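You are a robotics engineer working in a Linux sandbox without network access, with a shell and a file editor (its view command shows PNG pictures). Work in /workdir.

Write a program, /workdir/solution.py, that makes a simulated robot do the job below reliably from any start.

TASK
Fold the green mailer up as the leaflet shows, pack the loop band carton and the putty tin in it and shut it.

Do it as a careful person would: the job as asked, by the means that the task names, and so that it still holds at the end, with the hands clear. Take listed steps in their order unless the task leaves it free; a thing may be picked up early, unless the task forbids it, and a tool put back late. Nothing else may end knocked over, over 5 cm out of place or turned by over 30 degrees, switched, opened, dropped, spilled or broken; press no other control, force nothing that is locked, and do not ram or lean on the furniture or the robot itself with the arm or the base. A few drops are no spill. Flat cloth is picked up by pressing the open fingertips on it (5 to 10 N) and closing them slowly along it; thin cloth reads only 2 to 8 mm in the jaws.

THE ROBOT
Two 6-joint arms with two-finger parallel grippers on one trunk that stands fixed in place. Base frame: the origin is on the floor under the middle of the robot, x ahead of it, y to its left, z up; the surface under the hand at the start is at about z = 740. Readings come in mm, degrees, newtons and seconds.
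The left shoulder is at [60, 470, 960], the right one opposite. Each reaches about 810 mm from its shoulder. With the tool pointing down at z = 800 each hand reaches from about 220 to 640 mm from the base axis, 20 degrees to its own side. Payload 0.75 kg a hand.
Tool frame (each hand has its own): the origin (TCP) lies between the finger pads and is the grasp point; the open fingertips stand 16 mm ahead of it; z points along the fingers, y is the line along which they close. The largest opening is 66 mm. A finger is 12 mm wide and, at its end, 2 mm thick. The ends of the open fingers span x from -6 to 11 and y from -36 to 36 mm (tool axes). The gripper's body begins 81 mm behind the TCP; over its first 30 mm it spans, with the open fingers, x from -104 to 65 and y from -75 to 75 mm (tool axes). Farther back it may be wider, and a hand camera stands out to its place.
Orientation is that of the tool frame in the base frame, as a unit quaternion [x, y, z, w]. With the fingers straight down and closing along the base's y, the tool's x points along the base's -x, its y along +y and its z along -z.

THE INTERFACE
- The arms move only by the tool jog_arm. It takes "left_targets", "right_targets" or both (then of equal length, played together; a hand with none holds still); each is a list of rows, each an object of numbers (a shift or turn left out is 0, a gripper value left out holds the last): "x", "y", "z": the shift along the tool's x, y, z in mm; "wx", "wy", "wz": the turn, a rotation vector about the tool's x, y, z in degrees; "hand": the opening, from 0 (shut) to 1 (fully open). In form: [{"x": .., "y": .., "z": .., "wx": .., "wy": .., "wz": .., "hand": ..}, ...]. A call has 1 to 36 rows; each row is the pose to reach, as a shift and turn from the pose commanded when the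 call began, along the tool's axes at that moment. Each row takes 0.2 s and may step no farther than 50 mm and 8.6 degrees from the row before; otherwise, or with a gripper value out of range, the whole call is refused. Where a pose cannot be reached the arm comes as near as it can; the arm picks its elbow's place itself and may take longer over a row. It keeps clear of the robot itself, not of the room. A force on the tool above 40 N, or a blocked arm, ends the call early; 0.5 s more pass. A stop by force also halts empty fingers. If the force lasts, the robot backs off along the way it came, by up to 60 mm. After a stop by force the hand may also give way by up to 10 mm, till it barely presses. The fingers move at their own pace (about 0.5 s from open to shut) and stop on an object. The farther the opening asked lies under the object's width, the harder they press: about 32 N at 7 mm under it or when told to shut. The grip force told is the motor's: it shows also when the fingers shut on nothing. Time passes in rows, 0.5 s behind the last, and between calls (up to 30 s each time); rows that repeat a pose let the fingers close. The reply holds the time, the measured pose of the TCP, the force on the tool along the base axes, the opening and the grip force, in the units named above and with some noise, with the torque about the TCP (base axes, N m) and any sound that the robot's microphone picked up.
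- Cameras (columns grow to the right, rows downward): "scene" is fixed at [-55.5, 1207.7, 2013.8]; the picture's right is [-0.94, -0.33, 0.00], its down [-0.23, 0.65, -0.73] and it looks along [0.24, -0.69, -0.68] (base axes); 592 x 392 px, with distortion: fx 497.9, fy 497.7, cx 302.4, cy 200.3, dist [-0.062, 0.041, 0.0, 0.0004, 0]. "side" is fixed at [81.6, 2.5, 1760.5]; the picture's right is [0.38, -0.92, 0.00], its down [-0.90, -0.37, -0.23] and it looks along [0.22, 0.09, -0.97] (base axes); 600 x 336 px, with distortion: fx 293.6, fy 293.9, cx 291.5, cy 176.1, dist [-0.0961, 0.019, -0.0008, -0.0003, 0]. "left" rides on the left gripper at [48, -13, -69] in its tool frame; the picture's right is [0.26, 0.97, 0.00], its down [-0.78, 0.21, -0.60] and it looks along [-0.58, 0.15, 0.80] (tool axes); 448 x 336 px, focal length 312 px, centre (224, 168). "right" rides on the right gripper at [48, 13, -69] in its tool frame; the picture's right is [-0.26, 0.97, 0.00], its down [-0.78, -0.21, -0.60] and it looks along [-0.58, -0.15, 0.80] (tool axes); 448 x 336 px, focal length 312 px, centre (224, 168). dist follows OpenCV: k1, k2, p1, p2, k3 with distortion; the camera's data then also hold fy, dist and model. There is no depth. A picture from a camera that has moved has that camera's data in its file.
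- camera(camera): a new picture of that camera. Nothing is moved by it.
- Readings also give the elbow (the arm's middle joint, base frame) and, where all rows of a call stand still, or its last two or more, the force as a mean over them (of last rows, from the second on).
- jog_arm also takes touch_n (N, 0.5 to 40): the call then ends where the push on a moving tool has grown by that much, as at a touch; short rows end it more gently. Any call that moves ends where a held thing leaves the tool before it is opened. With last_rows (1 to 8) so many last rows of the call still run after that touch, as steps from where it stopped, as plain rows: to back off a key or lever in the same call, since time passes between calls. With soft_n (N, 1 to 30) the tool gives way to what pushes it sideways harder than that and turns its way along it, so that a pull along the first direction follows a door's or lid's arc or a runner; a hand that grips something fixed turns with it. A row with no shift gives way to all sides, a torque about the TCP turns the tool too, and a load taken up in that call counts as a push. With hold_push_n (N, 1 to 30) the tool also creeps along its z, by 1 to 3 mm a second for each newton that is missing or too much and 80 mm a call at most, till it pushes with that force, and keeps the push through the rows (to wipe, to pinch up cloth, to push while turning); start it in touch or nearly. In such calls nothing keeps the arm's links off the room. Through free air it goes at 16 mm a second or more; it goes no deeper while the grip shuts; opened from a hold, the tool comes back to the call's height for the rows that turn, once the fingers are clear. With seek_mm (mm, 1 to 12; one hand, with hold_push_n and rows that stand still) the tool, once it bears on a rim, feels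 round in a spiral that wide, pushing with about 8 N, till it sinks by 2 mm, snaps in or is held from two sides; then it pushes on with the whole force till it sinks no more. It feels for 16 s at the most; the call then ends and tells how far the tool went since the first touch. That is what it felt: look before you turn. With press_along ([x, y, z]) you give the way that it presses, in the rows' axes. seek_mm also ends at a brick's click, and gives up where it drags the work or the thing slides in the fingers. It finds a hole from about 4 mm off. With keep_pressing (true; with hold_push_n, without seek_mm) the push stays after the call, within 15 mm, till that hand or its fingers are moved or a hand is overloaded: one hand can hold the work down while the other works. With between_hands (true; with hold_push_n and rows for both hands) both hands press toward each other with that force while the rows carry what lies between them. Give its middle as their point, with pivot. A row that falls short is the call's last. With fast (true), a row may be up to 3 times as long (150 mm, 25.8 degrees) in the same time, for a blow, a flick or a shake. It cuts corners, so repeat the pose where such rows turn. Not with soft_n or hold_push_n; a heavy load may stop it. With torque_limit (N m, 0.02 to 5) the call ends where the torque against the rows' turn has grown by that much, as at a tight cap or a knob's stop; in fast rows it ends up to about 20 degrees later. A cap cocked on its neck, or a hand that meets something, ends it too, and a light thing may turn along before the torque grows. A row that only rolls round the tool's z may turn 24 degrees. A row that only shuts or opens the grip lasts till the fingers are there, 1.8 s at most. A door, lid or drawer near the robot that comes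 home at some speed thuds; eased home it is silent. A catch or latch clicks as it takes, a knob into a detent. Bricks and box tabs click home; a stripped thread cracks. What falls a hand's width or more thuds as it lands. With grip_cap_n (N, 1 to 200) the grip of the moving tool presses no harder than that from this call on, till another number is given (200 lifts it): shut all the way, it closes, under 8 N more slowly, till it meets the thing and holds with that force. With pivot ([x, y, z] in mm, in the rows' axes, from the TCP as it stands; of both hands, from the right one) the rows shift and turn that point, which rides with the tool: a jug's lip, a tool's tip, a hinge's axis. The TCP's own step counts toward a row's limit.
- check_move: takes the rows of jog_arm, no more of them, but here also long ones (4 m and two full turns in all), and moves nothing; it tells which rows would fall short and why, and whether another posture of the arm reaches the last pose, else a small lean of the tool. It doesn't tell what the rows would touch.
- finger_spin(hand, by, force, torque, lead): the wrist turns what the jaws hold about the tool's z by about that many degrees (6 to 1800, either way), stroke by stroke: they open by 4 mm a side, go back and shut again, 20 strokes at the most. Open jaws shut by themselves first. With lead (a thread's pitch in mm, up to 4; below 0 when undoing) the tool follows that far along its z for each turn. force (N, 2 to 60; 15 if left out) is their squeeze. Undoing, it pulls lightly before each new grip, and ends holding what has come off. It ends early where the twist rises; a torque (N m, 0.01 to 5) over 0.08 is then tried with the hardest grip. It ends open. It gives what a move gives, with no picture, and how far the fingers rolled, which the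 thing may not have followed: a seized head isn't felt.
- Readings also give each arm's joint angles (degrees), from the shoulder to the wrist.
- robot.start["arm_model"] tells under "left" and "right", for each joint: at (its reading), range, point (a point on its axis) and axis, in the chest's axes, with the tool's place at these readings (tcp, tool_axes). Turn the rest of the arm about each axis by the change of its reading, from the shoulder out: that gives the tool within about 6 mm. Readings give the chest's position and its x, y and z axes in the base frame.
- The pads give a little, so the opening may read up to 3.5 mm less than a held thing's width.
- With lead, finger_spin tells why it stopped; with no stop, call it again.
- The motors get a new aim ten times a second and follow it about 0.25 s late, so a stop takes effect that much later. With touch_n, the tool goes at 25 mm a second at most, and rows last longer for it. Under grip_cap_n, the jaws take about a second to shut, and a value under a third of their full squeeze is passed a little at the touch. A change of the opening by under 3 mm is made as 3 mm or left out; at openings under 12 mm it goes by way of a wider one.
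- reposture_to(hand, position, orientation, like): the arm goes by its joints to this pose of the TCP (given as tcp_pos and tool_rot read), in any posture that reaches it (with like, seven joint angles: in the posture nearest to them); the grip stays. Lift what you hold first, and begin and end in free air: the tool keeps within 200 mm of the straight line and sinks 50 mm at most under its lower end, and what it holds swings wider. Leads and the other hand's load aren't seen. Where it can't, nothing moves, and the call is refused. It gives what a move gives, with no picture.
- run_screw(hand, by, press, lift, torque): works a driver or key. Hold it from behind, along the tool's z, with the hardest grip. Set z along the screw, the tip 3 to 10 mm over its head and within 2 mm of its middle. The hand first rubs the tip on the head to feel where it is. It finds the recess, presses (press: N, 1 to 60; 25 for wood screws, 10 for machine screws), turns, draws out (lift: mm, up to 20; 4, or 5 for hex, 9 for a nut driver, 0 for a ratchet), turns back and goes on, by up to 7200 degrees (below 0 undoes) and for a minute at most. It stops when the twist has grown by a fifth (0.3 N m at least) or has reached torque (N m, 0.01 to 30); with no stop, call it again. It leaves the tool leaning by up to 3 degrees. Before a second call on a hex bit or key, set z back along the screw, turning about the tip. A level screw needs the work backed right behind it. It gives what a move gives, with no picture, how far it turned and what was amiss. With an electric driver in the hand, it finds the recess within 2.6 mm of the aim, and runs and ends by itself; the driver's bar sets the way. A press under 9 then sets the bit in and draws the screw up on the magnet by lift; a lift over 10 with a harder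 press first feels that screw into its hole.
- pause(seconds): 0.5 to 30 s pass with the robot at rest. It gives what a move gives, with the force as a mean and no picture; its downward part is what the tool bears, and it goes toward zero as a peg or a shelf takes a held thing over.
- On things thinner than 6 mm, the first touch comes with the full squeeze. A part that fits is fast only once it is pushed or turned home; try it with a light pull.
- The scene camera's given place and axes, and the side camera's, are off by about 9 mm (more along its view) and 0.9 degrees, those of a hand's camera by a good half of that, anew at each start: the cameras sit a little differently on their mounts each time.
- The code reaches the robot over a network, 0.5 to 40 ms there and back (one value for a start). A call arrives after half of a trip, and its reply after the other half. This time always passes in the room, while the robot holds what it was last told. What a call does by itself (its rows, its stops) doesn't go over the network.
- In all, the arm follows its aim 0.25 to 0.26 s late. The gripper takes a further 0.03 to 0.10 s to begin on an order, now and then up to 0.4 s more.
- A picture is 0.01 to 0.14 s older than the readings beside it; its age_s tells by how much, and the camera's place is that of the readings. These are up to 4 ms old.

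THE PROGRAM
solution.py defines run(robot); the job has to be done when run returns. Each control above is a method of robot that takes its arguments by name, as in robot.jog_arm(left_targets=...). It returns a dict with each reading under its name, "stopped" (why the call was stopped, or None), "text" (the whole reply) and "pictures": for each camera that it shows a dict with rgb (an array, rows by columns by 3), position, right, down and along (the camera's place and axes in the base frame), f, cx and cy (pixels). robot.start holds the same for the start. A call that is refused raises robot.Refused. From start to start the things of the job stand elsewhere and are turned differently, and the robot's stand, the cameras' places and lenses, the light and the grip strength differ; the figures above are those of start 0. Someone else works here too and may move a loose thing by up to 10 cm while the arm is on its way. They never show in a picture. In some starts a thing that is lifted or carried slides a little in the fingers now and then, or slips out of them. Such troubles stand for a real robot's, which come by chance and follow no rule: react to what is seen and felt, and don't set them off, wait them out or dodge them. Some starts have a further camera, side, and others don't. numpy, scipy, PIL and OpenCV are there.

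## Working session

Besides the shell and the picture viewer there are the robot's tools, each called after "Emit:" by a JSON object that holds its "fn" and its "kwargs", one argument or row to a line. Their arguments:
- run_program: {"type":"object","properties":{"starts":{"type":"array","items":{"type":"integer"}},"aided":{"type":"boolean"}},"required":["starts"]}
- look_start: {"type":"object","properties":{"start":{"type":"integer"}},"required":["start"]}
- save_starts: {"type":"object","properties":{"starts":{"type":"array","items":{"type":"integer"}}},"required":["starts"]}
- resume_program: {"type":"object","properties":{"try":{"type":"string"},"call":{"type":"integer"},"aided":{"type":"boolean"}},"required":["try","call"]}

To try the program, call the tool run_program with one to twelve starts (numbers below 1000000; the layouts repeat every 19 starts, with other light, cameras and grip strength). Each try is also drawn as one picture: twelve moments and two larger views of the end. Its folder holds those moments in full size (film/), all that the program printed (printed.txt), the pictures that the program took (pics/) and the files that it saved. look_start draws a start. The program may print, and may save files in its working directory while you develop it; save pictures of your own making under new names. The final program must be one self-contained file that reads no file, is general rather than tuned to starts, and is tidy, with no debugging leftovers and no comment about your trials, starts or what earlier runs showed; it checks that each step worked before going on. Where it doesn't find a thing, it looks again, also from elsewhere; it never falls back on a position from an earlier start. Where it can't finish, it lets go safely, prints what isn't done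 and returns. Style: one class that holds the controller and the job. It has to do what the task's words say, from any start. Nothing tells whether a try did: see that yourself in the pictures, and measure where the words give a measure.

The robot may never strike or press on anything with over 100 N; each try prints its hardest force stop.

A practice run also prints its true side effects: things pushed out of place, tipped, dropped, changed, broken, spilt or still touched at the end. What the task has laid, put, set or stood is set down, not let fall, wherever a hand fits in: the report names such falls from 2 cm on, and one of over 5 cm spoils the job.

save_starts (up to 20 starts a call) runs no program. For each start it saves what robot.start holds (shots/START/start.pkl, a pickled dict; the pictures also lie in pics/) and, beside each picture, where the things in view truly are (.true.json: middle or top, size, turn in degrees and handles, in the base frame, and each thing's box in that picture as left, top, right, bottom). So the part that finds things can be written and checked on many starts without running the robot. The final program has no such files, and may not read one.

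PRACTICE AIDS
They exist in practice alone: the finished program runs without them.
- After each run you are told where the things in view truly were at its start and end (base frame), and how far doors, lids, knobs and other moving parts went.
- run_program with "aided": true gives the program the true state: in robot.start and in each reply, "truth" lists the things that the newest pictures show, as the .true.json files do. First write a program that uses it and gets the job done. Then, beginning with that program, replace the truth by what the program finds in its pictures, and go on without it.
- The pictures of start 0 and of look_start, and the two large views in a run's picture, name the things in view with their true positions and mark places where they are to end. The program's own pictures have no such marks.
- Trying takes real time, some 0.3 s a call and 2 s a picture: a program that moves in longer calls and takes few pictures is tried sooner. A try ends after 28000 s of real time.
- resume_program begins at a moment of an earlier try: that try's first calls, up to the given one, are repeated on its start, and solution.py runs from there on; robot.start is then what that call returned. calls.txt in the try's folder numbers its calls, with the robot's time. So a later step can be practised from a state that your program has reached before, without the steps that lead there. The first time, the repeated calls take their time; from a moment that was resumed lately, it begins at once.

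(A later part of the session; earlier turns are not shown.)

```bash
cd /workdir; cat src/d_fold.py src/e_shut.py
```

```text
    # ---------------------------------------------------------------- ways to hold and to fold

    def finger(self, hand, point, slope, heading=0.0, gap=0.0, push=(0, 0, 0), roll=0.0):
        """The pose with the lower fingertip at a point of the mailer's frame.

        The hand comes from its own side, sloping down, turned toward the lid by heading. Its camera
        is on the side of the front wall, unless it is rolled about the fingers.
        """
        level = self.way(sin(heading), -SIDE[hand] * cos(heading), 0)
        fingers, upward = cos(slope) * level - sin(slope) * Z, sin(slope) * level + cos(slope) * Z
        R = tool_axes(fingers, SIDE[hand] * np.cross(Z, -level)) @ turn(SIDE[hand] * roll * Z)
        return Pose(self.at(*point) + upward * gap / 2, R, gap, self.way(*push))

    def carried(self, pose, name, before, after):
        """The pose that a hand takes when the panel that it holds goes from one set of angles to another."""
        (R0, shift0), (R1, shift1) = folded(name, before), folded(name, after)
        frame = about_z(np.radians(self.box[2]))
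        return pose._replace(p=self.at(*R1 @ R0.T @ (self.local(pose.p) - shift0) + shift1),
                             R=frame @ R1 @ R0.T @ frame.T @ pose.R)

    def press(self, poses, force):
        """Lowers closed fingers to these poses on the card, and presses."""
        self.move(**{hand: pose._replace(p=pose.p + 8 * Z) for hand, pose in poses.items()}, speed=100)
        self.move(**{hand: [pose._replace(p=pose.p + Z, push=-f * Z) for f in (0, force)] for hand, pose in poses.items()},
                  speed=25, rest=1)

    def let_up(self, hands, height=25):
        """Takes the push off fingers before lifting them, so that they drag nothing along."""
        paths = {}
        for hand in hands:
            aim = self.aim[hand]
            free = aim._replace(p=np.append(self.pose(hand).p[:2], aim.p[2]), push=(0, 0, 0))
            self.aim[hand] = free._replace(push=(0, 0, aim.push[2]))
            paths[hand] = [self.aim[hand], free, free, free._replace(p=free.p + height * Z)]
        self.move(**paths, speed=80)

    def slide(self, goal, hands=HANDS):
        """Takes the mailer to another place, with the hands that press on it or hold it."""
        start, aims = self.box.copy(), {hand: self.aim[hand] for hand in hands}
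        paths = {hand: [] for hand in hands}
        for t in np.linspace(0, 1, 7):
            box = start + t * (goal - start)
            R = about_z(np.radians(box[2] - start[2]))
            for hand, aim in aims.items():
                p = np.append(box[:2], TABLE) + R @ (aim.p - np.append(start[:2], TABLE))
                paths[hand].append(aim._replace(p=p, R=R @ aim.R))
        for hand, path in paths.items():
            drags = [unit(b.p - a.p + 1e-9) * TABLE_FRICTION * -a.push[2] for a, b in zip(path, path[1:])]
            paths[hand] = [pose._replace(push=pose.push + drag) for pose, drag in zip(path, drags[:1] + drags)] + path[-1:]
        self.move(**paths, speed=60, spin=15, rest=1)
        self.box = np.array(goal, float)

    def hold(self, hand, holder, force, **others):
        """Puts a hand down on the card to keep it in place, while the other hand gets ready."""
        self.swing(**{hand: holder._replace(p=holder.p + 70 * Z)}, **others)
        self.press({hand: holder}, force)

    def tip(self, hand):
        """Where the lower fingertip is, in the mailer's frame."""
        pose = self.pose(hand)
        return self.local(pose.p - pose.R[:, 1] * np.sign(pose.R[2, 1]) * self.aim[hand].gap / 2)

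    def pry(self, hand, creases, edge, top, roll=0.0):
        """Lifts a flat panel's edge so far that its crease keeps it off the table; tells whether it came along.

        An upright finger is set on the table, slid against the edge and raised a little. That leaves
        a chink under the edge, which the finger, now leaning back, catches for the second lift.
        """
        helper, held = OTHER[hand], self.aim[OTHER[hand]]
        inward = -np.array([*PANELS[creases[-1]].outward, 0.0])
        heading, stand = 90 * inward[0], np.array([*edge, 0.5]) - 4 * inward

        def lifter(point, slope, force=0.0, down=0.0):
            return self.finger(hand, point, slope, heading, OPENING, force * inward - down * Z, roll)

        def meet_edge(slope):
            self.move(**{hand: [lifter(stand + 4 * Z, slope), lifter(stand, slope), lifter(stand, slope, down=2)]},
                      speed=30, rest=1)
            table = self.tip(hand)[2]
            for lift in (-0.5, 0.0, 0.4):
                self.move(**{hand: lifter((*edge, table + lift), slope, 4)}, speed=20, rest=1)
                if (self.tip(hand) - stand) @ inward > 2:
                    break
            return np.append(self.tip(hand)[:2], table)

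        self.move(**{hand: lifter(stand + 8 * Z, 80)}, speed=100)
        touch = meet_edge(80)
        for height in np.arange(3, 7.1):
            self.move(**{hand: lifter(touch + height * Z, 80, 4)}, speed=20)
            if self.tip(hand)[2] > touch[2] + 1 + len(creases):
                break
        self.move(**{hand: [lifter(touch + 2.5 * Z, 80)] * 2 + [lifter(stand + 2.5 * Z, 80)]}, speed=10)
        self.note('chink', height, self.tsum())
        touch = meet_edge(72)
        arc = []
        for bend in np.linspace(0, top, 7):
            R, shift = folded(creases[-1], dict.fromkeys(creases, bend))
            arc.append((touch + R @ [*edge, 0] + shift - [*edge, 0], max(72, 6 + bend * len(creases))))
        forces = np.array([5.5, 5.5, 5.5, 5, 4, 3.5, 3]) * (1.0 if len(creases) == 1 else 0.7)
        self.move(**{hand: [lifter(*stop, force) for stop, force in zip(arc, forces)],
                     helper: held._replace(push=held.push - self.way(*2.5 * inward))}, speed=30, rest=2)
        end, slope = arc[-1]
        overrun = (self.tip(hand) - end) @ inward
        self.note('pry', (touch - stand) @ inward, self.tip(hand) - end, self.tsum())
        away = [(point - 2 * inward, slope) for point, slope in arc[-1:3:-1]]
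        self.move(**{hand: [lifter(*stop) for stop in away] + [lifter(np.append(stand[:2], away[-1][0][2]) - 10 * inward, 72)],
                     helper: held}, speed=30)
        return overrun < 5

    def under(self, name, edge, angles, face, depth):
        """Where a fingertip is when a panel's edge bears on the finger, depth away from the tip.

        face is how steep that side of the finger is; a steeper panel bears on the tip itself.
        """
        R, shift = folded(name, angles)
        outward = np.array([*PANELS[name].outward, 0.0])
        along = R @ outward
        if along @ outward > cos(face) and along[2] >= -0.5:
            along = cos(face) * outward + sin(face) * Z
        return R @ np.array([*edge, 0.0]) + shift - depth * along

    def withdraw(self, **lengths):
        """Draws the hands back along their fingers."""
        self.move(**{hand: self.aim[hand]._replace(p=self.aim[hand].p - length * self.aim[hand].R[:, 2], push=(0, 0, 0))
                     for hand, length in lengths.items()})

    # ---------------------------------------------------------------- the steps of the leaflet

    def shift_blank(self, goal):
        poses = {hand: self.finger(hand, (60, 75 * SIDE[hand], CARD), 58) for hand in HANDS}
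        self.swing(**{hand: pose._replace(p=pose.p + 80 * Z) for hand, pose in poses.items()})
        self.press(poses, 7)
        self.slide(np.array(goal, float))
        self.let_up(HANDS, 60)

    def raise_back(self):
        """Takes the lid by a wing and with it bends the back wall far over, so that it stays upright."""
        def grip(back, wing, force=0.0):
            fingers = -(sin(20) * X + cos(20) * Y)
            flat = Pose(self.at(*np.array([212, 140.7, CARD / 2]) + 16 * fingers),
                        tool_axes(self.way(*fingers), self.way(1, 0, 0)), 0.0, self.way(-force * sin(back), 0, force * cos(back)))
            return self.carried(flat, 'left wing', {}, {'left wing': wing, 'back': back, 'lid': -back / 50})

        def presser(back, force=0.0, off=0.0):
            tip = self.local(self.on('back', (114, -60, -1 - off), {'back': back}))
            return self.finger('right', tip, 65, -30, push=-force * Z)

        self.hold('right', self.finger('right', (190, -40, CARD), 55, 20), 14,
                  left=self.finger('left', (198, 145, 70), 80, 0, OPENING))
        for _ in range(3):
            if self.pry('left', ['left wing'], (198, 140.7), 45):
                break
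        self.note('pried', self.tsum())
        self.let_up(['right'], 70)
        taken = grip(0, 42)
        upward = taken.R[:, 1] * np.sign(taken.R[2, 1])
        entry = [Pose(self.at(212 + 0.36 * (v - 140), v, w) + 17 * upward, taken.R, 34.0)
                 for v, w in ((160, 70), (150, 12), (143, 3.5), (132, 4.5))]
        self.hold('right', self.finger('right', (-30, -140, CARD), 45, 10), 12, left=entry[0])
        self.move(left=entry[1], speed=80)
        self.move(left=entry[2:] + [taken._replace(gap=34.0)], speed=25)
        self.move(left=taken, rest=4)
        self.move(left=[grip(*a, 1) for a in ((8, 40), (20, 35), (35, 28), (50, 20), (65, 12))], speed=60, spin=25)
        self.slide(np.array([410.0, 0, 0]))
        self.move(left=[grip(*a, 2) for a in ((80, 5), (95, 0), (110, -8), (125, -16), (145, -28))], speed=60, spin=25)
        self.let_up(['right'], 40)
        self.withdraw(right=60)
        self.move(right=[presser(140, off=90), presser(140, off=15)])
        self.move(right=[presser(140), presser(140, 4)], speed=30)
        self.move(left=[grip(back, -30, 1) for back in (152, 159, 166)],
                  right=[presser(back, 10) for back in (148, 156, 164)], speed=20, rest=2)
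        self.note('crushed', self.tsum())
        self.shot('side')
        self.reading = self.robot.pause(seconds=15)
        self.move(left=[grip(back, -30, 1) for back in (159, 150, 140)],
                  right=[presser(156, 4), presser(148), presser(140, off=15)], speed=30)
        self.move(right=presser(140, off=60))
        self.withdraw(right=110)
        self.swing(right=self.park_pose('right'))
        self.move(left=[grip(*a) for a in ((120, -15), (100, -8), (88, -5))], speed=60, spin=25)
        self.note('back', self.tsum())
        self.move(left=self.aim['left']._replace(gap=40.0), rest=3)
        self.withdraw(left=60)
        self.angles.update({'back': 88, 'left wing': -3})

    def raise_front(self):
        def pusher(angle, force=0.0, off=0.0):
            tip = self.under('front', (-124.1, -50), {'front': angle}, 68, 11) - off * X
            slant = np.interp(angle, (40, 90, 135), (80, 110, 165))
            push = force * np.array([sin(slant), 0, cos(slant)])
            return self.finger('left', np.append(tip[:2], max(tip[2], 2.0)), 70, 90, 36, push, 180)

        self.hold('right', self.finger('right', (-25, -85, CARD), 45), 14,
                  left=self.finger('left', (-128, -30, 70), 80, 90, OPENING, roll=180))
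        for _ in range(3):
            if self.pry('left', ['front'], (-124.1, -30), 45, 180):
                break
        self.note('pried', self.tsum())
        self.let_up(['right'])
        self.press({'right': self.finger('right', (15, -88, CARD), 45)}, 18)
        held = self.aim['right']
        self.move(left=pusher(15, off=12), speed=80)
        sweep = [(15, 0), (15, 2), (30, 3), (45, 4), (60, 4), (75, 4), (90, 4.5), (105, 5), (120, 5.5), (135, 7)]
        self.move(left=[pusher(*stop) for stop in sweep], speed=30,
                  right=[held._replace(push=held.push - pusher(*stop).push * [1, 1, 0]) for stop in sweep])
        self.note('swept', self.tsum())
        self.let_up(['right'], 15)
        self.withdraw(right=60)
        self.move(left=[pusher(angle, 10) for angle in (145, 155, 164)], speed=20, rest=2)
        self.note('crushed', self.tsum())
        self.shot('side')
        self.reading = self.robot.pause(seconds=15)
        self.move(left=[pusher(150, 4), pusher(135, 2)] + [pusher(angle) for angle in (120, 105, 90)], speed=40)
        self.withdraw(left=60)
        self.angles['front'] = 92

    def fold_ear(self, hand, end, angle):
        """Sweeps an ear of the standing front or back wall in, this far, and lets it spring back."""
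        name, side = f'{hand} {end} ear', SIDE[hand]
        outward = 1 if end == 'back' else -1

        def pusher(bend, off=0.0, force=0.0):
            angles = {**self.angles, name: bend}
            R = folded(name, angles)[0]
            heading = np.interp(bend, (-40, 0, 30, 60, 145), (-26, -20, 0, 20, 20) if end == 'back' else (60, 45, 35, 20, 20))
            pose = self.finger(hand, (0, 0, 0), 42, heading, push=force * R[:, 2])
            normal = self.way(*R[:, 2])
            reach = 5 * abs(normal @ pose.R[:, 0]) + 2 * abs(normal @ pose.R[:, 1])
            return pose._replace(p=self.on(name, (76 * outward, 138 * side, -reach - off), angles))

        now = self.angles[name]
        ready = pusher(now, 16)
        wide = ready._replace(p=ready.p - 70 * ready.R[:, 2] + self.way(0, 60 * side, 0))
        self.swing(**{hand: wide})
        self.move(**{hand: [ready._replace(p=ready.p - 50 * ready.R[:, 2]), ready]}, speed=100)
        self.move(**{hand: [pusher(bend, force=max(bend, 0) / 120) for bend in np.linspace(now, angle, 13)]}, speed=50)
        self.reading = self.robot.pause(seconds=10)
        self.note('held', self.tsum())
        self.move(**{hand: [pusher(bend) for bend in np.linspace(angle, 60, 5)]}, speed=60)
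        self.withdraw(**{hand: 90})
        self.angles[name] = 0.58 * angle

    def clamp_pose(self, hand, angle, gap, back=0.0, push=(0, 0, 0)):
        pose = self.finger(hand, (-61.5, 58 * SIDE[hand], 50), 50, roll=90, push=push)
        pose = self.carried(pose, 'front', {'front': 90}, {'front': angle})
        return pose._replace(p=pose.p - back * pose.R[:, 2], gap=gap)

    def clamp(self, hand, **others):
        """Takes the front wall by its top, stands it upright and presses the mailer down with it."""
        now = self.angles['front']
        self.swing(**{hand: self.clamp_pose(hand, now, 30, 80)}, **others)
        self.move(**{hand: self.clamp_pose(hand, now, 30)}, speed=80)
        self.move(**{hand: self.clamp_pose(hand, now, 0)}, rest=4)
        self.move(**{hand: self.clamp_pose(hand, 87, 0)}, speed=30)
        if np.abs(self.box - STATION).max() > 6:
            self.slide(STATION, [hand])
        self.move(**{hand: self.clamp_pose(hand, 87, 0, push=(0, 0, -12))}, rest=2)
        self.angles['front'] = 87

    def unclamp(self, hand):
        here = self.pose(hand)
        self.move(**{hand: [here._replace(gap=0.0)] * 2 + [here._replace(gap=30.0)]}, rest=3)
        self.withdraw(**{hand: 80})

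    def roller(self, hand, wall, roll, slope, tilt, force=0.0, astride=0.0, off=0.0):
        """The pose with the inner fingertip on the lining, when the wall and the two creases of its top stand so.

        With astride, the other finger stands outside the wall, that far from its top.
        """
        side, name = SIDE[hand], hand + ' lining'
        rim = min(0.7 * roll, 92)
        angles = {hand + ' wall': wall, hand + ' rim': rim, name: roll - rim}
        depth = np.interp(wall + roll, (0, 70, 195, 240), (8, 20, 18, 13))
        tip = self.under(name, (0, 228.5 * side), angles, slope + 22, depth) + off * side * Y
        R = turn(-tilt * Y) @ turn((slope - 90) * side * X) @ tool_axes(-Z, -X)
        gap = 0.0
        if astride:
            gap = min(OPENING, ([tip[0] - (66 - tip[2]) * np.tan(np.radians(tilt)), (99.8 + astride) * side, 66] - tip) @ R[:, 1] * side)
        R = turn(self.box[2] * Z) @ R
        return Pose(self.at(*tip[:2], max(tip[2], 3.0)) + side * R[:, 1] * gap / 2, R, gap,
                    self.way(*force * folded(name, angles)[0][:, 2]))

    def fold_side(self, hand):
        side = SIDE[hand]
        self.swing(**{hand: self.finger(hand, (-10, 232 * side, 70), 80, 0, OPENING)})
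        self.pry(hand, [hand + part for part in (' wall', ' rim', ' lining')], (-10, 228.5 * side), 27)
        self.note('pried', self.tsum())
        self.move(**{hand: self.roller(hand, 4, 8, 45, 0, off=15)}, speed=80)
        self.move(**{hand: [self.roller(hand, 4, 8, 45, 0)] + [self.roller(hand, *state) for state in LIFT_PATH]}, speed=30)
        self.tuck_side(hand)

    def tuck_side(self, hand):
        """Turns the lining down, squeezes its foot over the slots and leans the pinch, which drives the tabs in."""
        def pinch(slope):
            pose = self.roller(hand, 90, 180, slope, 28, astride=1)
            return pose._replace(p=pose.p + (3 - 0.45 * (slope - 105)) * Z, gap=0.0)

        self.move(**{hand: [self.roller(hand, *state) for state in TUCK_PATH]}, speed=30)
        self.note('rolled', self.tsum())
        self.clicks = 0
        self.move(**{hand: [pinch(105)._replace(gap=26.0), pinch(105)]}, rest=4, speed=20)
        self.note('pinched', self.tsum())
        for slope in (111, 117):
            self.move(**{hand: pinch(slope)}, rest=2, spin=12)
            self.note('leaned', self.clicks, self.tsum())
            if self.clicks >= 2:
                break
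        self.move(**{hand: self.aim[hand]._replace(gap=40.0)}, rest=3)
        self.move(**{hand: self.aim[hand]._replace(p=self.aim[hand].p + self.way(-35, 0, 80))})
        self.angles.update({hand + part: 90.0 for part in (' wall', ' rim', ' lining', ' front ear', ' back ear')})

    def rim_pose(self, hand, u=-5.0):
        return self.finger(hand, (u, 94.5 * SIDE[hand], 67), 50, 10)

    def wing_grip(self, hand, wing, lid, gap=0.0, back=0.0):
        side = SIDE[hand]
        fingers = self.way(-cos(18), -side * sin(18), 0)
        flat = Pose(self.at(208, 117 * side, CARD / 2) - back * fingers, tool_axes(fingers, self.way(0, side, 0)), gap)
        return self.carried(flat, hand + ' wing', {}, {'back': self.angles['back'], 'lid': lid, hand + ' wing': wing})

    def fold_wings(self):
        """Turns both wings in and lowers the lid till the linings hold them."""
        def grips(*states, **more):
            return {hand: [self.wing_grip(hand, self.angles[hand + ' wing'] if wing is None else wing, lid, **more)
                           for wing, lid in states] for hand in HANDS}

        lid = self.angles['lid']
        self.swing(**{hand: self.wing_grip(hand, self.angles[hand + ' wing'], lid, 40, 70) for hand in HANDS})
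        self.move(**grips((None, lid), gap=40), speed=80)
        self.move(**grips((None, lid)), rest=4)
        self.note('pinched', self.tsum())
        self.move(**grips(*[(wing, 0) for wing in np.linspace(10, 94, 7)]), speed=40, spin=20, rest=2)
        self.note('turned', self.tsum())
        self.move(**grips(*[(94, lid) for lid in np.linspace(10, 55, 6)]), speed=40, spin=20, rest=2)
        self.note('lowered', self.tsum())
        self.shot('scene')
        self.reading = self.robot.pause(seconds=10)
        self.move(**grips((90, 48)), speed=40)
        self.move(**grips((90, 48), gap=14), rest=3)
        self.note('opened', self.tsum())
        self.withdraw(left=55, right=55)
        self.move(**{hand: self.aim[hand]._replace(p=self.aim[hand].p + self.way(0, 70 * SIDE[hand], 30)) for hand in HANDS})
        self.angles.update({'left wing': 88.0, 'right wing': 88.0, 'lid': 40.0})

    def flap_grip(self, flap, lid, gap=0.0, back=0.0):
        flat = Pose(self.at(280, 69 + back, CARD / 2), tool_axes(self.way(0, -1, 0), self.way(1, 0, 0)), gap)
        return self.carried(flat, 'flap', {}, {'back': self.angles['back'], 'lid': lid, 'flap': flap})

    def fold_flap(self):
        """Breaks the flap's crease, with the other hand on the rim."""
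        lid, flap = self.angles['lid'], self.angles['flap']
        self.hold('right', self.rim_pose('right'), 12, left=self.flap_grip(flap, lid, 40, 70))
        self.move(left=self.flap_grip(flap, lid, 40), speed=80)
        self.move(left=self.flap_grip(flap, lid), rest=4)
        self.note('pinched', self.tsum())
        self.move(left=[self.flap_grip(bend, 45) for bend in np.linspace(10, 99, 8)], speed=40, spin=25, rest=2)
        self.note('turned', self.tsum())
        self.shot('scene')
        self.reading = self.robot.pause(seconds=10)
        self.move(left=[self.flap_grip(bend, 45) for bend in (90, 75, 60)], speed=40, spin=25)
        self.move(left=self.flap_grip(60, 45, 20), rest=3)
        self.withdraw(left=70)
        self.angles.update({'lid': 45.0, 'flap': 60.0})

    def fork(self, flap, lid, force=0.0, off=0.0, wider=0.0):
        """The pose with one fingertip on the lid and one on the flap, astride the crease between them."""
        angles = {**self.angles, 'lid': lid, 'flap': flap}
        upper, lower = self.on('lid', (214, -30, 0), angles), self.on('flap', (276, -30, 0), angles)
        square = 180 - lid - flap / 2
        slope, gap = np.clip(square, 55, 82), np.linalg.norm(lower - upper) + wider
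        across, inward = self.way(-sin(slope), 0, -cos(slope)), self.way(cos(slope), 0, -sin(slope))
        fingers = cos(22) * inward + self.way(0, -sin(22), 0)
        middle = lower - across * gap / 2 if square > slope else upper + across * gap / 2
        return Pose(middle - off * fingers, tool_axes(fingers, self.way(0, 1, 0)), gap,
                    self.way(force * sin(lid), 0, -force * cos(lid)))

    def tuck_flap(self):
        lid, flap = self.angles['lid'], self.angles['flap']
        held = self.aim['right']._replace(push=-22 * Z)
        self.swing(left=self.fork(flap, lid, off=60))
        self.move(left=self.fork(flap, lid, off=6), right=held, speed=80)
        for state in ((flap, lid, 0), (80, 40, 2), (100, 45, 4), (120, 50, 4.5), (120, 58, 3.5), (114, 66.5, 2.5)):
            pose = self.fork(*state)
            self.move(left=pose, right=held._replace(push=held.push - pose.push * [1, 1, 0]), speed=25, spin=15)
            self.note('pushed', state, self.pose('left').p - pose.p, self.tsum())
        self.shot('scene')
        self.move(left=self.fork(114, 66.5, 0, wider=22), right=held, speed=25, rest=2)
        self.note('opened', self.tsum())
        pose = self.aim['left']
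        self.move(left=[pose._replace(p=pose.p + self.on('lid', (214, 0, 0), {**self.angles, 'lid': lid})
                                      - self.on('lid', (214, 0, 0), {**self.angles, 'lid': 66.5}), push=-4 * Z)
                        for lid in (70, 80, 91)], speed=25, rest=2)
        self.note('shut', self.tsum())
        self.reading = self.robot.pause(seconds=15)
        self.let_up(['left'], 40)
        self.angles.update({'lid': 88.0, 'flap': 92.0})
```

```bash
cd /workdir; cat src/f_pack.py; cat dev/d.py dev/h.py dev/mk2.sh dev/last.sh dev/e35.py dev/fake.py
```

```text
    # ---------------------------------------------------------------- the carton and the tin

    def spot_item(self, item, picture):
        """The best fit of a thing's place (x, y, z, heading) in a picture, and how good it is."""
        camera, best = picture['camera'], (None, 0.0)
        for middle, reach in blobs(coloured(picture['rgb'], item) & self.clear_view[picture['hand']]):
            ray = rays_of(picture, camera[1], middle)[0]
            spot = camera[0] + ray * (TABLE + 12 - camera[0][2]) / min(ray[2], -0.01)
            if not (140 < spot[0] < 760 and abs(spot[1]) < 620):
                continue
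            floor = TABLE + CARD * (np.abs(self.local(spot)[:2]) < (62, 98)).all()
            for stripe in (0, 1, -1) if item is CARTON else (0,):
                fit = fit_outline(
                    reach, lambda x: project(picture, *camera, solid(item, turns(Z, x[:, 3]), x[:, :3], camera[0], stripe)),
                    [*spot[:2], floor, 0], [28, 28, 0, 90 if item is CARTON else 0])
                best = max(best, fit, key=lambda fit: fit[1])
        return best

    def look_at(self, spot, distance):
        """A picture of a spot on the table, taken with the hand of that side; None if it is out of reach."""
        hand = 'left' if spot[1] > 0 else 'right'
        for tilt in (-20, 0, 20):
            pose = self.view_pose(hand, np.array([*spot[:2], TABLE]), distance, tilt, 0, 0)
            if self.joints_for(hand, pose) is not None and self.room(pose) > 20:
                self.travel(hand, pose)
                return self.look(hand)
        return None

    def travel(self, hand, goal):
        """Takes one hand to a pose, over the mailer, with the other hand out of the way."""
        if abs(self.aim[OTHER[hand]].p[1]) < 300:
            self.swing(**{OTHER[hand]: self.park_pose(OTHER[hand])})
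        return self.swing(**{hand: goal})

    def find(self, item):
        """Looks for a thing where it was last seen, then farther and farther from there."""
        last = self.places.get(item.name, (330, 330 if item is CARTON else -330))[:2]
        spots = [(x, y * side) for x, y in SEARCH_SPOTS for side in (1, -1)]
        for spot in [last] + sorted(spots, key=lambda spot: np.hypot(*np.subtract(spot, last))):
            for distance, enough in ((380, 0.6), (280, 0.35)):
                picture = self.look_at(spot, distance)
                spot, quality = self.spot_item(item, picture) if picture else (None, 0.0)
                self.note('look', item.name, spot, quality, self.titem(item))
                if quality < 0.25:
                    break
                if quality > enough:
                    self.places[item.name] = spot
                    return spot
        raise Failed(f'the {item.name} was not found')

    @staticmethod
    def item_grip(item, place, tilt, gap=OPENING):
        """The pose that grips a thing at this place; the hand leans away from its camera's side."""
        frame = turn(place[3] * Z)
        return Pose(place[:3] + frame @ [-item.offset, 0, 4.5], frame @ turn(-tilt * Y) @ tool_axes(-Z, X), gap)

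    def ease(self, hand, pose):
        """How much room a pose has: to the stand and the mailer, and to the ends of the joints' ranges."""
        joints = [self.joints_for(hand, pose._replace(p=pose.p + lift * Z)) for lift in (0, 80)]
        if any(q is None for q in joints):
            return -np.inf
        spare = np.degrees(np.minimum(joints - JOINT_MIN - [0, 0, 0.5, 0, 0, 0], JOINT_MAX - joints)).min()
        return min(self.room(pose), self.card_room(pose), spare, 15)

    def card_room(self, pose):
        """How far the hand's body is from the card."""
        body = np.array([self.local(p) for p in pose.p + (HAND_SKIN - TIP) @ pose.R.T])
        turns, shifts = shaped(self.angles)
        flat = np.einsum('pni,pij->pnj', body - shifts[:, None], turns)
        return np.linalg.norm(flat - np.clip(flat, BOUNDS[:, :1], BOUNDS[:, 1:]), axis=-1).min()

    def take(self, item, goals):
        """Grips a thing in a way that suits one of the goals; gives the hand, its tilt and that goal."""
        for _ in range(5):
            place = self.find(item)
            hand = 'left' if place[1] > 0 else 'right'
            choices = [(place + [0, 0, 0, spin], tilt, goal) for tilt in (10, 0, 22) for goal in goals(hand)
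                       for spin in range(0, 360, item.alike)]
            place, tilt, goal = max(choices, key=lambda c: min(self.ease(hand, self.item_grip(item, p, c[1])) for p in c[::2])
                                    - 0.01 * self.roll_between(hand, *(self.item_grip(item, p, c[1]) for p in c[::2])))
            grip = self.item_grip(item, place, tilt)
            peek = grip._replace(p=grip.p + 85 * Z + (item.offset + 35 - tilt) * turn(place[3] * Z)[:, 0])
            if self.joints_for(hand, peek) is None or self.card_room(peek) < 10:
                peek = grip._replace(p=grip.p + 85 * Z)
            self.travel(hand, peek)
            seen, quality = self.spot_item(item, self.look(hand))
            self.note('peek', seen, quality, 'grip', place, tilt, goal, self.titem(item))
            if quality < 0.4 or np.linalg.norm(seen[:2] - place[:2]) > 12:
                self.move(**{hand: peek._replace(p=peek.p + 60 * Z)})
                continue
            place = np.append(seen[:3], place[3] + (item is CARTON) * ((seen[3] - place[3] + 90) % 180 - 90))
            grip = self.item_grip(item, place, tilt)
            self.move(**{hand: grip._replace(p=grip.p + 50 * Z)})
            self.move(**{hand: grip}, speed=60, rest=1)
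            if self.pose(hand).p[2] < grip.p[2] + 5:
                self.move(**{hand: grip._replace(gap=item.width - 6)}, rest=4)
                self.note('gripped', self.reading[hand + '_gripper_width'], self.reading[hand + '_finger_force'])
                if self.holds(hand, item):
                    return hand, tilt, goal
            self.let_go(hand, OPENING)
        raise Failed(f'the {item.name} could not be gripped')

    def roll_between(self, hand, a, b):
        qa, qb = self.joints_for(hand, a), self.joints_for(hand, b)
        return 0.0 if qa is None or qb is None else np.degrees(abs(qa[5] - qb[5]))

    def holds(self, hand, item):
        return abs(self.reading[hand + '_gripper_width'] - item.width + 1) < 4.5 and self.reading[hand + '_finger_force'] > 6

    def let_go(self, hand, gap, height=110):
        here = self.aim[hand]._replace(gap=gap)
        self.move(**{hand: here}, rest=3)
        self.move(**{hand: here._replace(p=np.append(here.p[:2], TABLE + height))}, speed=100)
        self.move(**{hand: self.aim[hand]._replace(gap=OPENING)}, rest=2)

    def carry(self, item, goals, height):
        """Picks a thing up and sets it down at a goal; gives that goal, or None if it slipped out on the way."""
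        hand, tilt, goal = self.take(item, goals)
        down = self.item_grip(item, goal, tilt, item.width - 6)
        here = self.aim[hand]
        for pose in (here, down):
            if self.holds(hand, item):
                self.swing(**{hand: pose._replace(p=np.append(pose.p[:2], TABLE + height))})
        if self.holds(hand, item):
            shift = self.slid(hand, item, tilt) if item is CARTON else 0.0
            down = down._replace(p=down.p - shift * turn(goal[3] * Z)[:, 0])
            self.move(**{hand: [down._replace(p=np.append(down.p[:2], TABLE + height)), down]}, speed=50, rest=1)
        kept = self.holds(hand, item)
        self.note('carried', kept, self.pose(hand).p - down.p, self.titem(item))
        self.places[item.name] = self.pose(hand).p
        self.let_go(hand, item.width + 8)
        return goal if kept else None

    def slid(self, hand, item, tilt):
        """How far a held thing lies along its length from where it was gripped."""
        picture, pose = self.look(hand), self.pose(hand)
        frame = pose.R @ self.item_grip(item, np.zeros(4), tilt).R.T
        camera = picture['camera']

        def pixels_at(x, stripe):
            origins = pose.p + ([item.offset, 0, -4.5] + x[:, :3]) @ frame.T
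            return project(picture, *camera, solid(item, frame @ turns(Y, x[:, 3]), origins, camera[0], stripe))

        fits = [fit_outline(reach, lambda x: pixels_at(x, stripe), [0, 0, 0, 0], [16, 0, 8, 12])
                for _, reach in blobs(coloured(picture['rgb'], item)) for stripe in (0, 1, -1)]
        shift, quality = max(fits, key=lambda fit: fit[1], default=(None, 0.0))
        self.note('slid', shift, quality)
        return shift[0] - np.clip(shift[0], -2, 2) if quality > 0.2 else 0.0

    def clutter(self, item, spot):
        """The share of a patch of table, large enough for a thing, that does not look bare."""
        picture = self.look_at(spot, 330)
        if picture is None:
            return 1.0
        extent = np.max(item.outline, 0) + 12
        patch = np.array([(x, y, 0) for x in np.arange(-extent[0], extent[0], 3) for y in np.arange(-extent[1], extent[1], 3)])
        pixels = project(picture, *picture['camera'], patch + [*spot, TABLE])
        shades = np.log([sample(picture['rgb'][..., k].astype(float), pixels) + 10 for k in range(3)]).T
        return np.mean(np.abs(shades - np.median(shades, 0)).max(1) > 0.5)

    def set_aside(self, item):
        """Moves a thing that lies where the hands will sweep while they fold."""
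        for _ in range(4):
            place = self.find(item)
            x, y, _ = np.abs(solid(item, turns(Z, place[3:]), place[None, :3])[0]).T
            if not (((y < 292) & (x < 555)) | ((y < 385) & (352 < x) & (x < 550))).any():
                return
            clutter = {}
            for x, y in item.spots:
                spot = x, y * np.sign(place[1])
                clutter[spot] = self.clutter(item, spot)
                if clutter[spot] < 0.01:
                    break
            self.note('clutter', clutter)
            spot = min(clutter, key=clutter.get)
            self.carry(item, lambda hand: [np.array([*spot, TABLE, spin]) for spin in range(0, 360, item.alike)], 32)

    def pack(self, item):
        """Sets a thing down on the mailer's floor and sees that it lies clear of the flap and the wings."""
        def berths(hand):
            u, v = item.berth
            others = [self.local(place[:3])[1] for name, place in self.places.items() if name in self.packed]
            side = -np.sign(others[0]) if others else SIDE[hand]
            return [np.append(self.at(u, v * side, CARD), self.box[2])]

        for _ in range(5):
            if self.carry(item, berths, 92) is None:
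                continue
            self.inspect()
            place = self.find(item)
            corners = np.array([self.local(corner) for corner in solid(item, turns(Z, place[3:]), place[None, :3])[0]])
            self.note('packed', corners.min(0), corners.max(0))
            if corners[:, 0].min() > -55 and corners[:, 0].max() < 64 and np.abs(corners[:, 1]).max() < 82:
                self.packed.append(item.name)
                return
        raise Failed(f'the {item.name} is not packed')

import pickle, time, traceback
class Spy:
    def __init__(s,robot,dev): s._r=robot; s._d=dev; s.start=robot.start; s.Refused=robot.Refused
    def __getattr__(s,name):
        def call(**kw):
            r=getattr(s._r,name)(**kw); s._d.seen(name,kw,r); return r
        return call
def fmt(v,d=0):
    if isinstance(v,(np.ndarray,list,tuple)): return ','.join(fmt(t,d) for t in v)
    if isinstance(v,(float,np.floating)): return f'{v:.{d}f}'
    return str(v)
class Dev(MailerPacker):
    def __init__(s,robot):
        s.f=open('log.txt','w'); s.rec=[]; s.n=0; s.tag=''; s.loud=False; s.ta={}; s.truth=robot.start.get('truth'); s.snaps={}; s.tbox=None
        if 'arm_model' in robot.start and len(robot.start.get('pictures',{}))>2: MailerPacker.__init__(s,Spy(robot,s))
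        else: s.robot=Spy(robot,s); s.reading=robot.start
    def note(s,*a): print(s.n,*[fmt(x,2) for x in a],file=s.f,flush=True)
    def tsum(s):
        t=s.truth or []; o=[]
        for x in t:
            n=x['name']
            if n=='green mailer': s.tbox=np.array([*x['centre'][:2],x['yaw']+90.]); o.append('@%d,%d,%d y%d t%d'%(*x['centre'],x['yaw']+90,x['tilt']))
            elif 'now' in x:
                k=''.join(w[0] for w in n.split()[2:]).upper(); s.ta[k]=x['now']
                if abs(x['now'])>0.5: o.append(k+':%g'%x['now'])
        return ' '.join(sorted(o))
    def seen(s,name,kw,r):
        s.n+=1
        if 'truth' in r: s.truth=r['truth']
        d=dict(kind='cam' if name=='camera' else name,n=s.n,tag=s.tag,cam=kw.get('camera'),reply=dict(r),state={k:v for k,v in s.reading.items() if k not in('pictures','text','truth')},box=None if s.box is None else s.box.copy(),errors={h:e.copy() for h,e in s.errors.items()})
        s.rec.append(d); t=s.tsum()
        if name=='camera' and s.loud: s.note('cam',kw['camera'],s.tag,t)
    def play(s,plan):
        stop=MailerPacker.play(s,plan); ok=not stop; r=s.reading
        extra=[l[:110] for l in r['text'].split('\n') if not l.startswith(('t:','left_','right_','chest','left joints allow','right joints allow','truth','stops so'))]
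        s.rec[-1]['cmd']=dict(s.command); s.rec[-1]['aim']={h:tuple(a) for h,a in s.aim.items()}
        if s.loud or not ok or extra:
            o=[]
            for h,rows in plan.items():
                a=rows[-1][0]; p=s.pose(h); B=about_z(-np.radians(s.box[2])) if s.box is not None else np.eye(3)
                o.append(f"{h[0]} {fmt(s.local(a.p)) if s.box is not None else ''} e {fmt(B@(p.p-a.p),1)} F {fmt(B@r[h+'_ft_force'])} g{p.gap:.0f}")
            s.note(s.tag,' | '.join(o),(r['stopped'] or '')[:60],*extra,s.tsum())
        return stop
    def shot(s,*cams,tag=None):
        if tag is not None: s.tag=tag
        for c in cams: s.robot.camera(camera=c)
    SKIP=('robot','f','rec','snaps','reading','truth','ta')
    def snap(s,name):
        st={k:v for k,v in s.__dict__.items() if k not in s.SKIP}; st['aim']={h:tuple(a) for h,a in s.aim.items()}
        pickle.dump(st,open(f'snap_{name}.pkl','wb')); s.note('SNAP',name)
    def restore(s,run,name):
        st=pickle.load(open(f'/workdir/runs/{run}/snap_{name}.pkl','rb')); s.__dict__.update(st); s.aim={h:Pose(*a) for h,a in st['aim'].items()}
def finger(d,uvw,f,inward,gap,push=(0,0,0),cam=-1):
    """pose with the outer finger's inner tip edge at uvw; inward = way toward the other finger"""
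    z=unit(d.way(*f)); y=d.way(*inward); y=unit(y-z*(y@z)); R=tool_axes(z,cam*np.cross(y,z))
    return Pose(d.at(*uvw)+y*gap/2,R,gap,d.way(*push))
def run(robot):
    d=Dev(robot)
    try: main(d)
    except Exception: d.note(traceback.format_exc()[-700:])
    finally: pickle.dump(d.rec,open('rec.pkl','wb'))
TN={'front':'FW','back':'BW','lid':'L','flap':'TF'}
for _h in HANDS:
    for _a,_b in (('front ear','FE'),('back ear','BE'),('wall','OW'),('rim','WT'),('lining','IW'),('wing','LW')): TN[_h+' '+_a]=_h[0].upper()+_b
def sync(d):
    d.shot('side'); d.note('sync',d.tbox-d.box,d.tsum()); d.box=d.tbox.copy(); d.angles={k:d.ta.get(v,0.) for k,v in TN.items()}
def wait(d,s): d.reading=d.robot.pause(seconds=s); d.note('waited',d.tsum())
def _located(s,ranges,share):
    s.tsum(); off=s.__dict__.get('off',0)
    s.note('LOC',fmt(s.box),'d',fmt(s.box-s.tbox-off,1) if s.tbox is not None else '','sh',share,' '.join(f"{TN[k]}={s.angles[k]:.0f}({s.ta.get(TN[k],0):.0f})" for k in s.angles if k in ranges or abs(s.angles[k]-s.ta.get(TN[k],0))>5))
Dev.located=_located
def start(d,run,name):
    d.clicks=0; d.restore(run,name); d.loud=False
    if not isinstance(d.__dict__.get('angles'),dict) or 'front' not in d.angles: d.angles=dict.fromkeys(TN,0.)
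_mr=MailerPacker.motor_rows
def _motor_rows(s,hand,poses):
    worst=min((min(g for g in card_gap(s,p,s.angles) if g[1]!='finger') for p in poses[::2]+poses[-1:]))
    hh=min(hand_gap(p,s.aim[OTHER[hand]]) for p in poses[-1:])
    if worst[0]<2 and s.loud: s.note('  CLASH',hand,*worst)
    return _mr(s,hand,poses)


_ts=Dev.tsum
def _tsum(s):
    t=_ts(s); return ' '.join(w for w in t.split() if ':' not in w or abs(float(w.split(':')[1]))>2)
Dev.tsum=_tsum
def _tsum2(s):
    t=_ts(s); return ' '.join(w for w in t.split() if ':' not in w or w.split(':')[0] not in s.__dict__.get('hide',()) and abs(float(w.split(':')[1]))>2)
Dev.tsum=_tsum2
def _titem(s,item):
    for x in s.truth or []:
        if x['name']==item.name: return 'T '+fmt(x['centre'])+' y%d t%d'%(x['yaw'],x.get('tilt',0))
    return ''
Dev.titem=_titem
#!/bin/sh
cd /workdir; cat src/*.py dev/d.py dev/clash.py "$@" > solution.py; python3 -m py_compile solution.py
#!/bin/bash
# prints the log of the newest run from line $1 on
cd /workdir; R=$(ls -d runs/* | tail -1); echo $R; paste -s $R/log.txt | sed 's/\t>>/ >>/g; s/\t/\n/g; s/  */ /g' | tail -n +${1:-1} | cut -c1-${2:-260}
def main(d):
    d.hide=()
    d.survey(); d.tsum(); d.note('box',d.box,d.tbox); d.snap('cal')
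    for item in (CARTON,TIN): d.set_aside(item)
    d.snap('aside')
# smoke test of solution.py on a kinematic stand-in (world follows the controller's belief): python3 dev/fake.py START
import sys,os,pickle,glob,json,time
os.makedirs('/tmp/fake',exist_ok=True); os.chdir('/tmp/fake')
G={}; exec(compile(open('/workdir/solution.py').read(),'solution.py','exec'),G); globals().update({k:v for k,v in G.items() if not k.startswith('__')})
K=int(sys.argv[1])
class Fake:
    class Refused(Exception): pass
    def __init__(s):
        s.start=pickle.load(open(f'/workdir/shots/{K}/start.pkl','rb')); s.r={k:v for k,v in s.start.items() if k!='pictures'}; s.n=0; s.t=0; s.pics=0
        T={}
        for f in glob.glob(f'/workdir/shots/{K}/pics/*.true.json'):
            j=json.load(open(f))
            for x in (j['things'] if isinstance(j,dict) else j): T.setdefault(x['name'],x)
        m=T['green mailer']; s.box=np.array([*m['centre'][:2],m['yaw']+90.]); s.items={i:np.array([*T[i.name]['centre'][:2],740,T[i.name]['yaw']],float) for i in(CARTON,TIN)}
        s.cmd={h:(np.array(s.r[h+'_tcp_pos'],float),Rotation.from_quat(s.r[h+'_tool_rot']).as_matrix()) for h in HANDS}; s.held={}; s.mount={}
        for h in HANDS:
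            c,A=camera_pose(s.start['pictures'][h]); p,R=s.cmd[h]; s.mount[h]=R.T@(c-p),R.T@A
    def me(s):
        f=sys._getframe()
        while not isinstance(f.f_locals.get('self'),MailerPacker): f=f.f_back
        return f.f_locals['self']
    def reply(s,text='',pics={}):
        s.n+=1; me=s.me()
        for h in HANDS:
            p,R=s.cmd[h]; q=inverse(h,p,R); a=me.aim[h]
            w=me.loads(h,q,(0,0,0))[0]; p,R=forward(h,q-np.radians(JOINT_BIAS+JOINT_SAG*w))[:2]
            s.r[h+'_tcp_pos']=p.tolist(); s.r[h+'_tool_rot']=Rotation.from_matrix(R).as_quat().tolist()
            if h in s.held:
                i,d,dy=s.held[h]; s.items[i]=np.append(p+R@d,np.degrees(np.arctan2(R[1,1],R[0,1]))+dy)
        return dict(s.r,text=text,stopped=None,pictures=pics,t=s.t)
    def jog_arm(s,left_targets=None,right_targets=None,**k):
        for h,rows in zip(HANDS,(left_targets,right_targets)):
            if not rows: continue
            assert len(rows)<=36; a=np.zeros(6)
            for r in rows:
                b=np.array([r[c] for c in('x','y','z','wx','wy','wz')])
                assert np.linalg.norm(b[:3]-a[:3])<50 and np.linalg.norm(rotvec(turn(a[3:]).T@turn(b[3:])))<8.6,('row too long',b-a); a=b
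            p,R=s.cmd[h]; p,R=s.cmd[h]=p+R@a[:3],R@turn(a[3:]); g=r['hand']*66; s.r[h+'_finger_force']=30.*(g<1); n=len(rows)
            if h in s.held and g>s.held[h][0].width: i=s.held.pop(h)[0]; s.items[i][2]=743 if abs(s.items[i][1])<120 else 740
            for i,x in s.items.items():
                if g<i.width and np.linalg.norm(x[:3]-p)<40 and h not in s.held: s.held[h]=i,R.T@(x[:3]-p),x[3]-np.degrees(np.arctan2(R[1,1],R[0,1]))
            if h in s.held: g=s.held[h][0].width-1; s.r[h+'_finger_force']=20.
            s.r[h+'_gripper_width']=max(g,1.5)
        s.t+=0.2*n+0.5
        return s.reply('click, click')
    def reposture_to(s,hand,position,orientation): s.cmd[hand]=np.array(position),Rotation.from_quat(orientation).as_matrix(); return s.reply()
    def pause(s,seconds): s.t+=seconds; return s.reply()
    def camera(s,camera):
        pic=dict(s.start['pictures'][camera]); me=s.me(); s.pics+=1
        if camera in HANDS:
            p,R=np.array(s.r[camera+'_tcp_pos']),Rotation.from_quat(s.r[camera+'_tool_rot']).as_matrix(); c,A=s.mount[camera]; cam=p+R@c,R@A
            if me.box is not None and len(me.sightings)>10 and 'right' in me.clear_view: s.box=me.box.copy()
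            im=np.full((336,448,3),(200,195,195),np.uint8); B=about_z(-np.radians(s.box[2]))
            uv=np.stack(np.meshgrid(np.arange(448),np.arange(336)),-1).reshape(-1,2)
            dep,gr=cast(shaped(me.angles),B@(cam[0]-[*s.box[:2],740]),rays_of(pic,B@cam[1],uv))
            im[np.isfinite(dep).reshape(336,448)]=(170,130,80); im[gr.reshape(336,448)]=(45,105,60)
            for i,x in s.items.items():
                P=solid(i,x[None])[0]
                if ((P-cam[0])@cam[1][:,2]).min()>5: cv2.fillConvexPoly(im,cv2.convexHull(np.int32(project(pic,*cam,P)*8)),(200,160,30) if i is CARTON else (200,60,50),shift=3)
            g=s.r[camera+'_gripper_width']
            for sg in(1,-1):
                P=np.array([(-1.05,33,16),(8.91,33,16),(8.91,34.67,16),(14.49,45.26,-10),(-9.67,35.24,-10),(-15,38,-35),(18,52,-35)])+[0,g/2-33,0]
                cv2.fillConvexPoly(im,cv2.convexHull(np.int32(project(pic,c,A,P*[1,sg,1])*8)),(50,50,50),shift=3)
            pic['rgb']=cv2.GaussianBlur(im,(0,0),0.7)
        return s.reply(pics={camera:pic})
t=time.time(); f=Fake(); G['run'](f); print('calls',f.n,'pics',f.pics,'sim s',round(f.t),'cpu',round(time.time()-t))
if os.path.exists('log.txt'): print(''.join(l[:170]+'\n' for l in open('log.txt').read().split('\n')[-int(sys.argv[2]) if len(sys.argv)>2 else 0:] if 'heard' not in l and 'click, click' not in l))
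```

```bash
cd /workdir; for i in 27 28 29 30 31 32 33 34; do echo "--- e$i"; cat dev/e$i.py; done; cat dev/clash.py | head -40; ls runs | tail -12
```

```text
--- e27
def main(d):
    start(d,'012_start16','cal'); d.loud=False
    d.shift_blank((300,20,8)); d.inspect()
    d.raise_back(); d.inspect({'back':8,'lid':6,'left wing':10}); d.snap('back')
    d.raise_front(); d.inspect({'front':10,'lid':4,'left wing':5}); d.snap('walls'); d.shot('scene')
--- e28
def main(d):
    start(d,'041_start16','walls'); d.loud=False
    d.angles.update({'left back ear':-40,'right back ear':-40,'left front ear':-13,'right front ear':-13})
    d.locate({k:8 for k in d.angles if 'ear' in k})
    for hand in HANDS:
        d.clamp(OTHER[hand]); d.note('clamped',d.tsum())
        for end in ('front','back'):
            d.fold_ear(hand,end,145); d.note(hand,end,d.tsum())
        d.unclamp(OTHER[hand])
        d.inspect({k:8 for k in d.angles if 'ear' in k})
    d.snap('ears')
--- e29
def main(d):
    start(d,'042_start16','ears'); d.loud=False
    d.angles.update({'left back ear':89,'right back ear':-41,'back':87,'front':86.5}); d.box=np.array([422.5,26.5,0])
    for h in HANDS: d.anchor(h)
    d.aim['left']=d.aim['left']._replace(gap=0.); d.aim['right']=d.aim['right']._replace(gap=66.)
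    d.unclamp('left'); d.inspect()
    d.clamp('left'); d.swing(right=d.watch_pose('right')); d.locate(None,['right'])
    d.fold_ear('right','back',145); d.note(d.tsum())
    d.swing(right=d.watch_pose('right')); d.locate({'right back ear':8},['right'])
    d.snap('ears')
    d.fold_side('right'); d.swing(right=d.watch_pose('right')); d.shot('right'); d.note('end',d.tsum())
--- e30
def main(d):
    start(d,'045_start16','ears'); d.loud=False; d.n=209
    d.fold_side('right'); d.swing(right=d.watch_pose('right')); d.shot('right'); d.note('end',d.tsum()); d.snap('side')
--- e31
def main(d):
    start(d,'047_start16','side'); d.loud=False; d.n=231; hand='right'
    st=pickle.load(open('/workdir/runs/045_start16/snap_ears.pkl','rb')); d.box=st['box']; d.angles=st['angles']
    rec=[r for r in pickle.load(open('/workdir/runs/047_start16/rec.pkl','rb')) if r['n']==231][0]
    d.command=dict(rec['cmd']); d.aim={h:Pose(*a) for h,a in rec['aim'].items()}
    for sl in (108,111,114,117):
        p=d.roller(hand,90,180,sl,28,astride=1)
        d.move(right=p._replace(gap=0.,p=p.p-(sl-105)*0.45*Z),rest=2,spin=12)
        d.note(sl,d.local(d.pose(hand).p)-d.local(d.aim[hand].p),d.pose(hand).gap,d.reading['right_finger_force'],d.reading['right_ft_force'],d.tsum())
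    d.shot('right')
    d.move(right=d.aim[hand]._replace(gap=40.0), rest=3); d.note('open',d.tsum())
    d.withdraw(right=90); d.swing(right=d.watch_pose('right')); d.shot('right'); d.note('end',d.tsum()); d.snap('side')
--- e32
def main(d):
    start(d,'048_start16','side'); d.angles.update({'right wall':89.6,'right rim':80,'right lining':100,'right front ear':89.5,'right back ear':89.5})
    d.locate(None,['right'])
    p=d.finger('right',(-5,-95,67),60,10)
    d.swing(right=p._replace(p=p.p+50*Z)); d.press({'right':p},10); d.note('10N',d.tip('right'),d.tsum())
    d.move(right=d.aim['right']._replace(push=-22*Z),rest=3); d.note('22N',d.tip('right'),d.tsum())
    d.let_up(['right'],50); d.note('off',d.tsum())
    d.unclamp('left'); d.inspect(); d.clamp('right'); d.swing(left=d.watch_pose('left')); d.locate(None,['left'])
    d.fold_side('left'); d.unclamp('right'); d.inspect(); d.shot('scene','side'); d.snap('box')
--- e33
def main(d):
    start(d,'049_start16','box'); d.hide=('LFE','RFE','LBE','RBE','LOW','ROW','RIW','RWT','FW')
    d.hold('left',d.rim_pose('left'),22); d.note('22N',d.tip('left'),d.tsum()); d.let_up(['left'],50)
    d.fold_wings(); d.note('wings',d.tsum()); d.inspect({'lid':15}); d.snap('wings')
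    d.fold_flap(); d.note('flap',d.tsum()); d.swing(left=d.watch_pose('left')); d.locate({'lid':10,'flap':15},['left']); d.snap('flap')
    d.tuck_flap(); d.note('tucked',d.tsum()); d.swing(left=d.watch_pose('left')); d.locate({'lid':10,'flap':15},['left']); d.snap('tucked')
--- e34
def main(d):
    start(d,'050_start16','flap')
    d.tuck_flap(); d.note('tucked',d.tsum()); d.let_up(['right'],50); d.inspect({'lid':10}); d.snap('shut')
    wait(d,30); wait(d,30); d.shot('scene')
def _grid(lo,hi,n=4):
    g=np.stack(np.meshgrid(*[np.linspace(a,b,max(2,int((b-a)/14)+1)) for a,b in zip(lo,hi)]),-1).reshape(-1,3)
    return g[(np.isclose(g,lo)|np.isclose(g,hi)).any(1)]
_PARTS=[(n,_grid(*p)) for n,p in zip(('rail','cam','housing','motor'),HAND_PARTS)]
def hand_points(pose):
    f=[]
    for z in np.arange(0,-82,-8.):
        t=16-z; k=min(t,26)/26; e=max(0,t-26)/71
        for x in (-1-8.6*k-8*e,4,8.9+5.6*k+5*e):
            for y in (2.2*k+2*e,1.7+10.6*k+14*e):
                for s in (-1,1): f.append((x,s*((pose.gap or 0)/2+y),z))
    return [(n,pose.p+(P-TIP)@pose.R.T) for n,P in _PARTS+[('finger',np.array(f))]]
_SD=ndimage.distance_transform_edt(np.pad(SHEET[::4,::4]==0,60,constant_values=True))
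def card_gap(d,pose,angles,skip=()):
    out=[]
    T,S=shaped(angles)
    for n,P in hand_points(pose):
        L=(P-[*d.box[:2],TABLE])@about_z(np.radians(d.box[2]))
        out.append((L[:,2].min(),n,'table')); out.append((np.maximum(P[:,0]-STAND_FRONT,P[:,2]-STAND_TOP).min(),n,'stand'))
        for k,name in enumerate(PANELS):
            if n=='finger' and name in skip: continue
            q=(L-S[k])@T[k]; c=np.clip(q,BOUNDS[k,0],BOUNDS[k,1]); ij=np.int32(c[:,:2]-SHEET_CORNER+60.5)
            out.append((np.hypot(np.linalg.norm(q-c,axis=1),_SD[ij[:,1],ij[:,0]]).min(),n,name))
    return sorted(o for o in out if not(o[1]=='finger' and o[2]=='table' and 'table' in skip))
def hand_gap(a,b):
    from scipy.spatial import cKDTree
    return min((cKDTree(P).query(Q)[0].min(),n,m) for n,P in hand_points(a) for m,Q in hand_points(b))
def report(d,angles,skip=(),lim=15,**poses):
    o=[]
    for h,p in poses.items():
        q=inverse(h,p.p-p.R@TIP,p.R); g=card_gap(d,p,angles,skip)
        o.append(f"{h[0]} {'UNREACH' if q is None else fmt(np.degrees(q[2:]))} "+' '.join(f'{n}/{m}:{v:.0f}' for v,n,m in g[:3] if v<lim))
    if len(poses)==2: o.append('hh %.0f %s/%s'%hand_gap(*poses.values()))
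    return ' | '.join(o)
def jmargin(h,p):
    q=inverse(h,p.p-p.R@TIP,p.R)
    if q is None: return -50
    q=np.degrees(q); return min(q[2]-35,q[4]-8,126-q[4],175-abs(q[3]),175-abs(q[5]),70-q[1])
045_start16
046_start16
047_start16
048_start16
049_start16
050_start16
051_start16
052_start16
053_start16
054_start2
055_start2
056_start2
```

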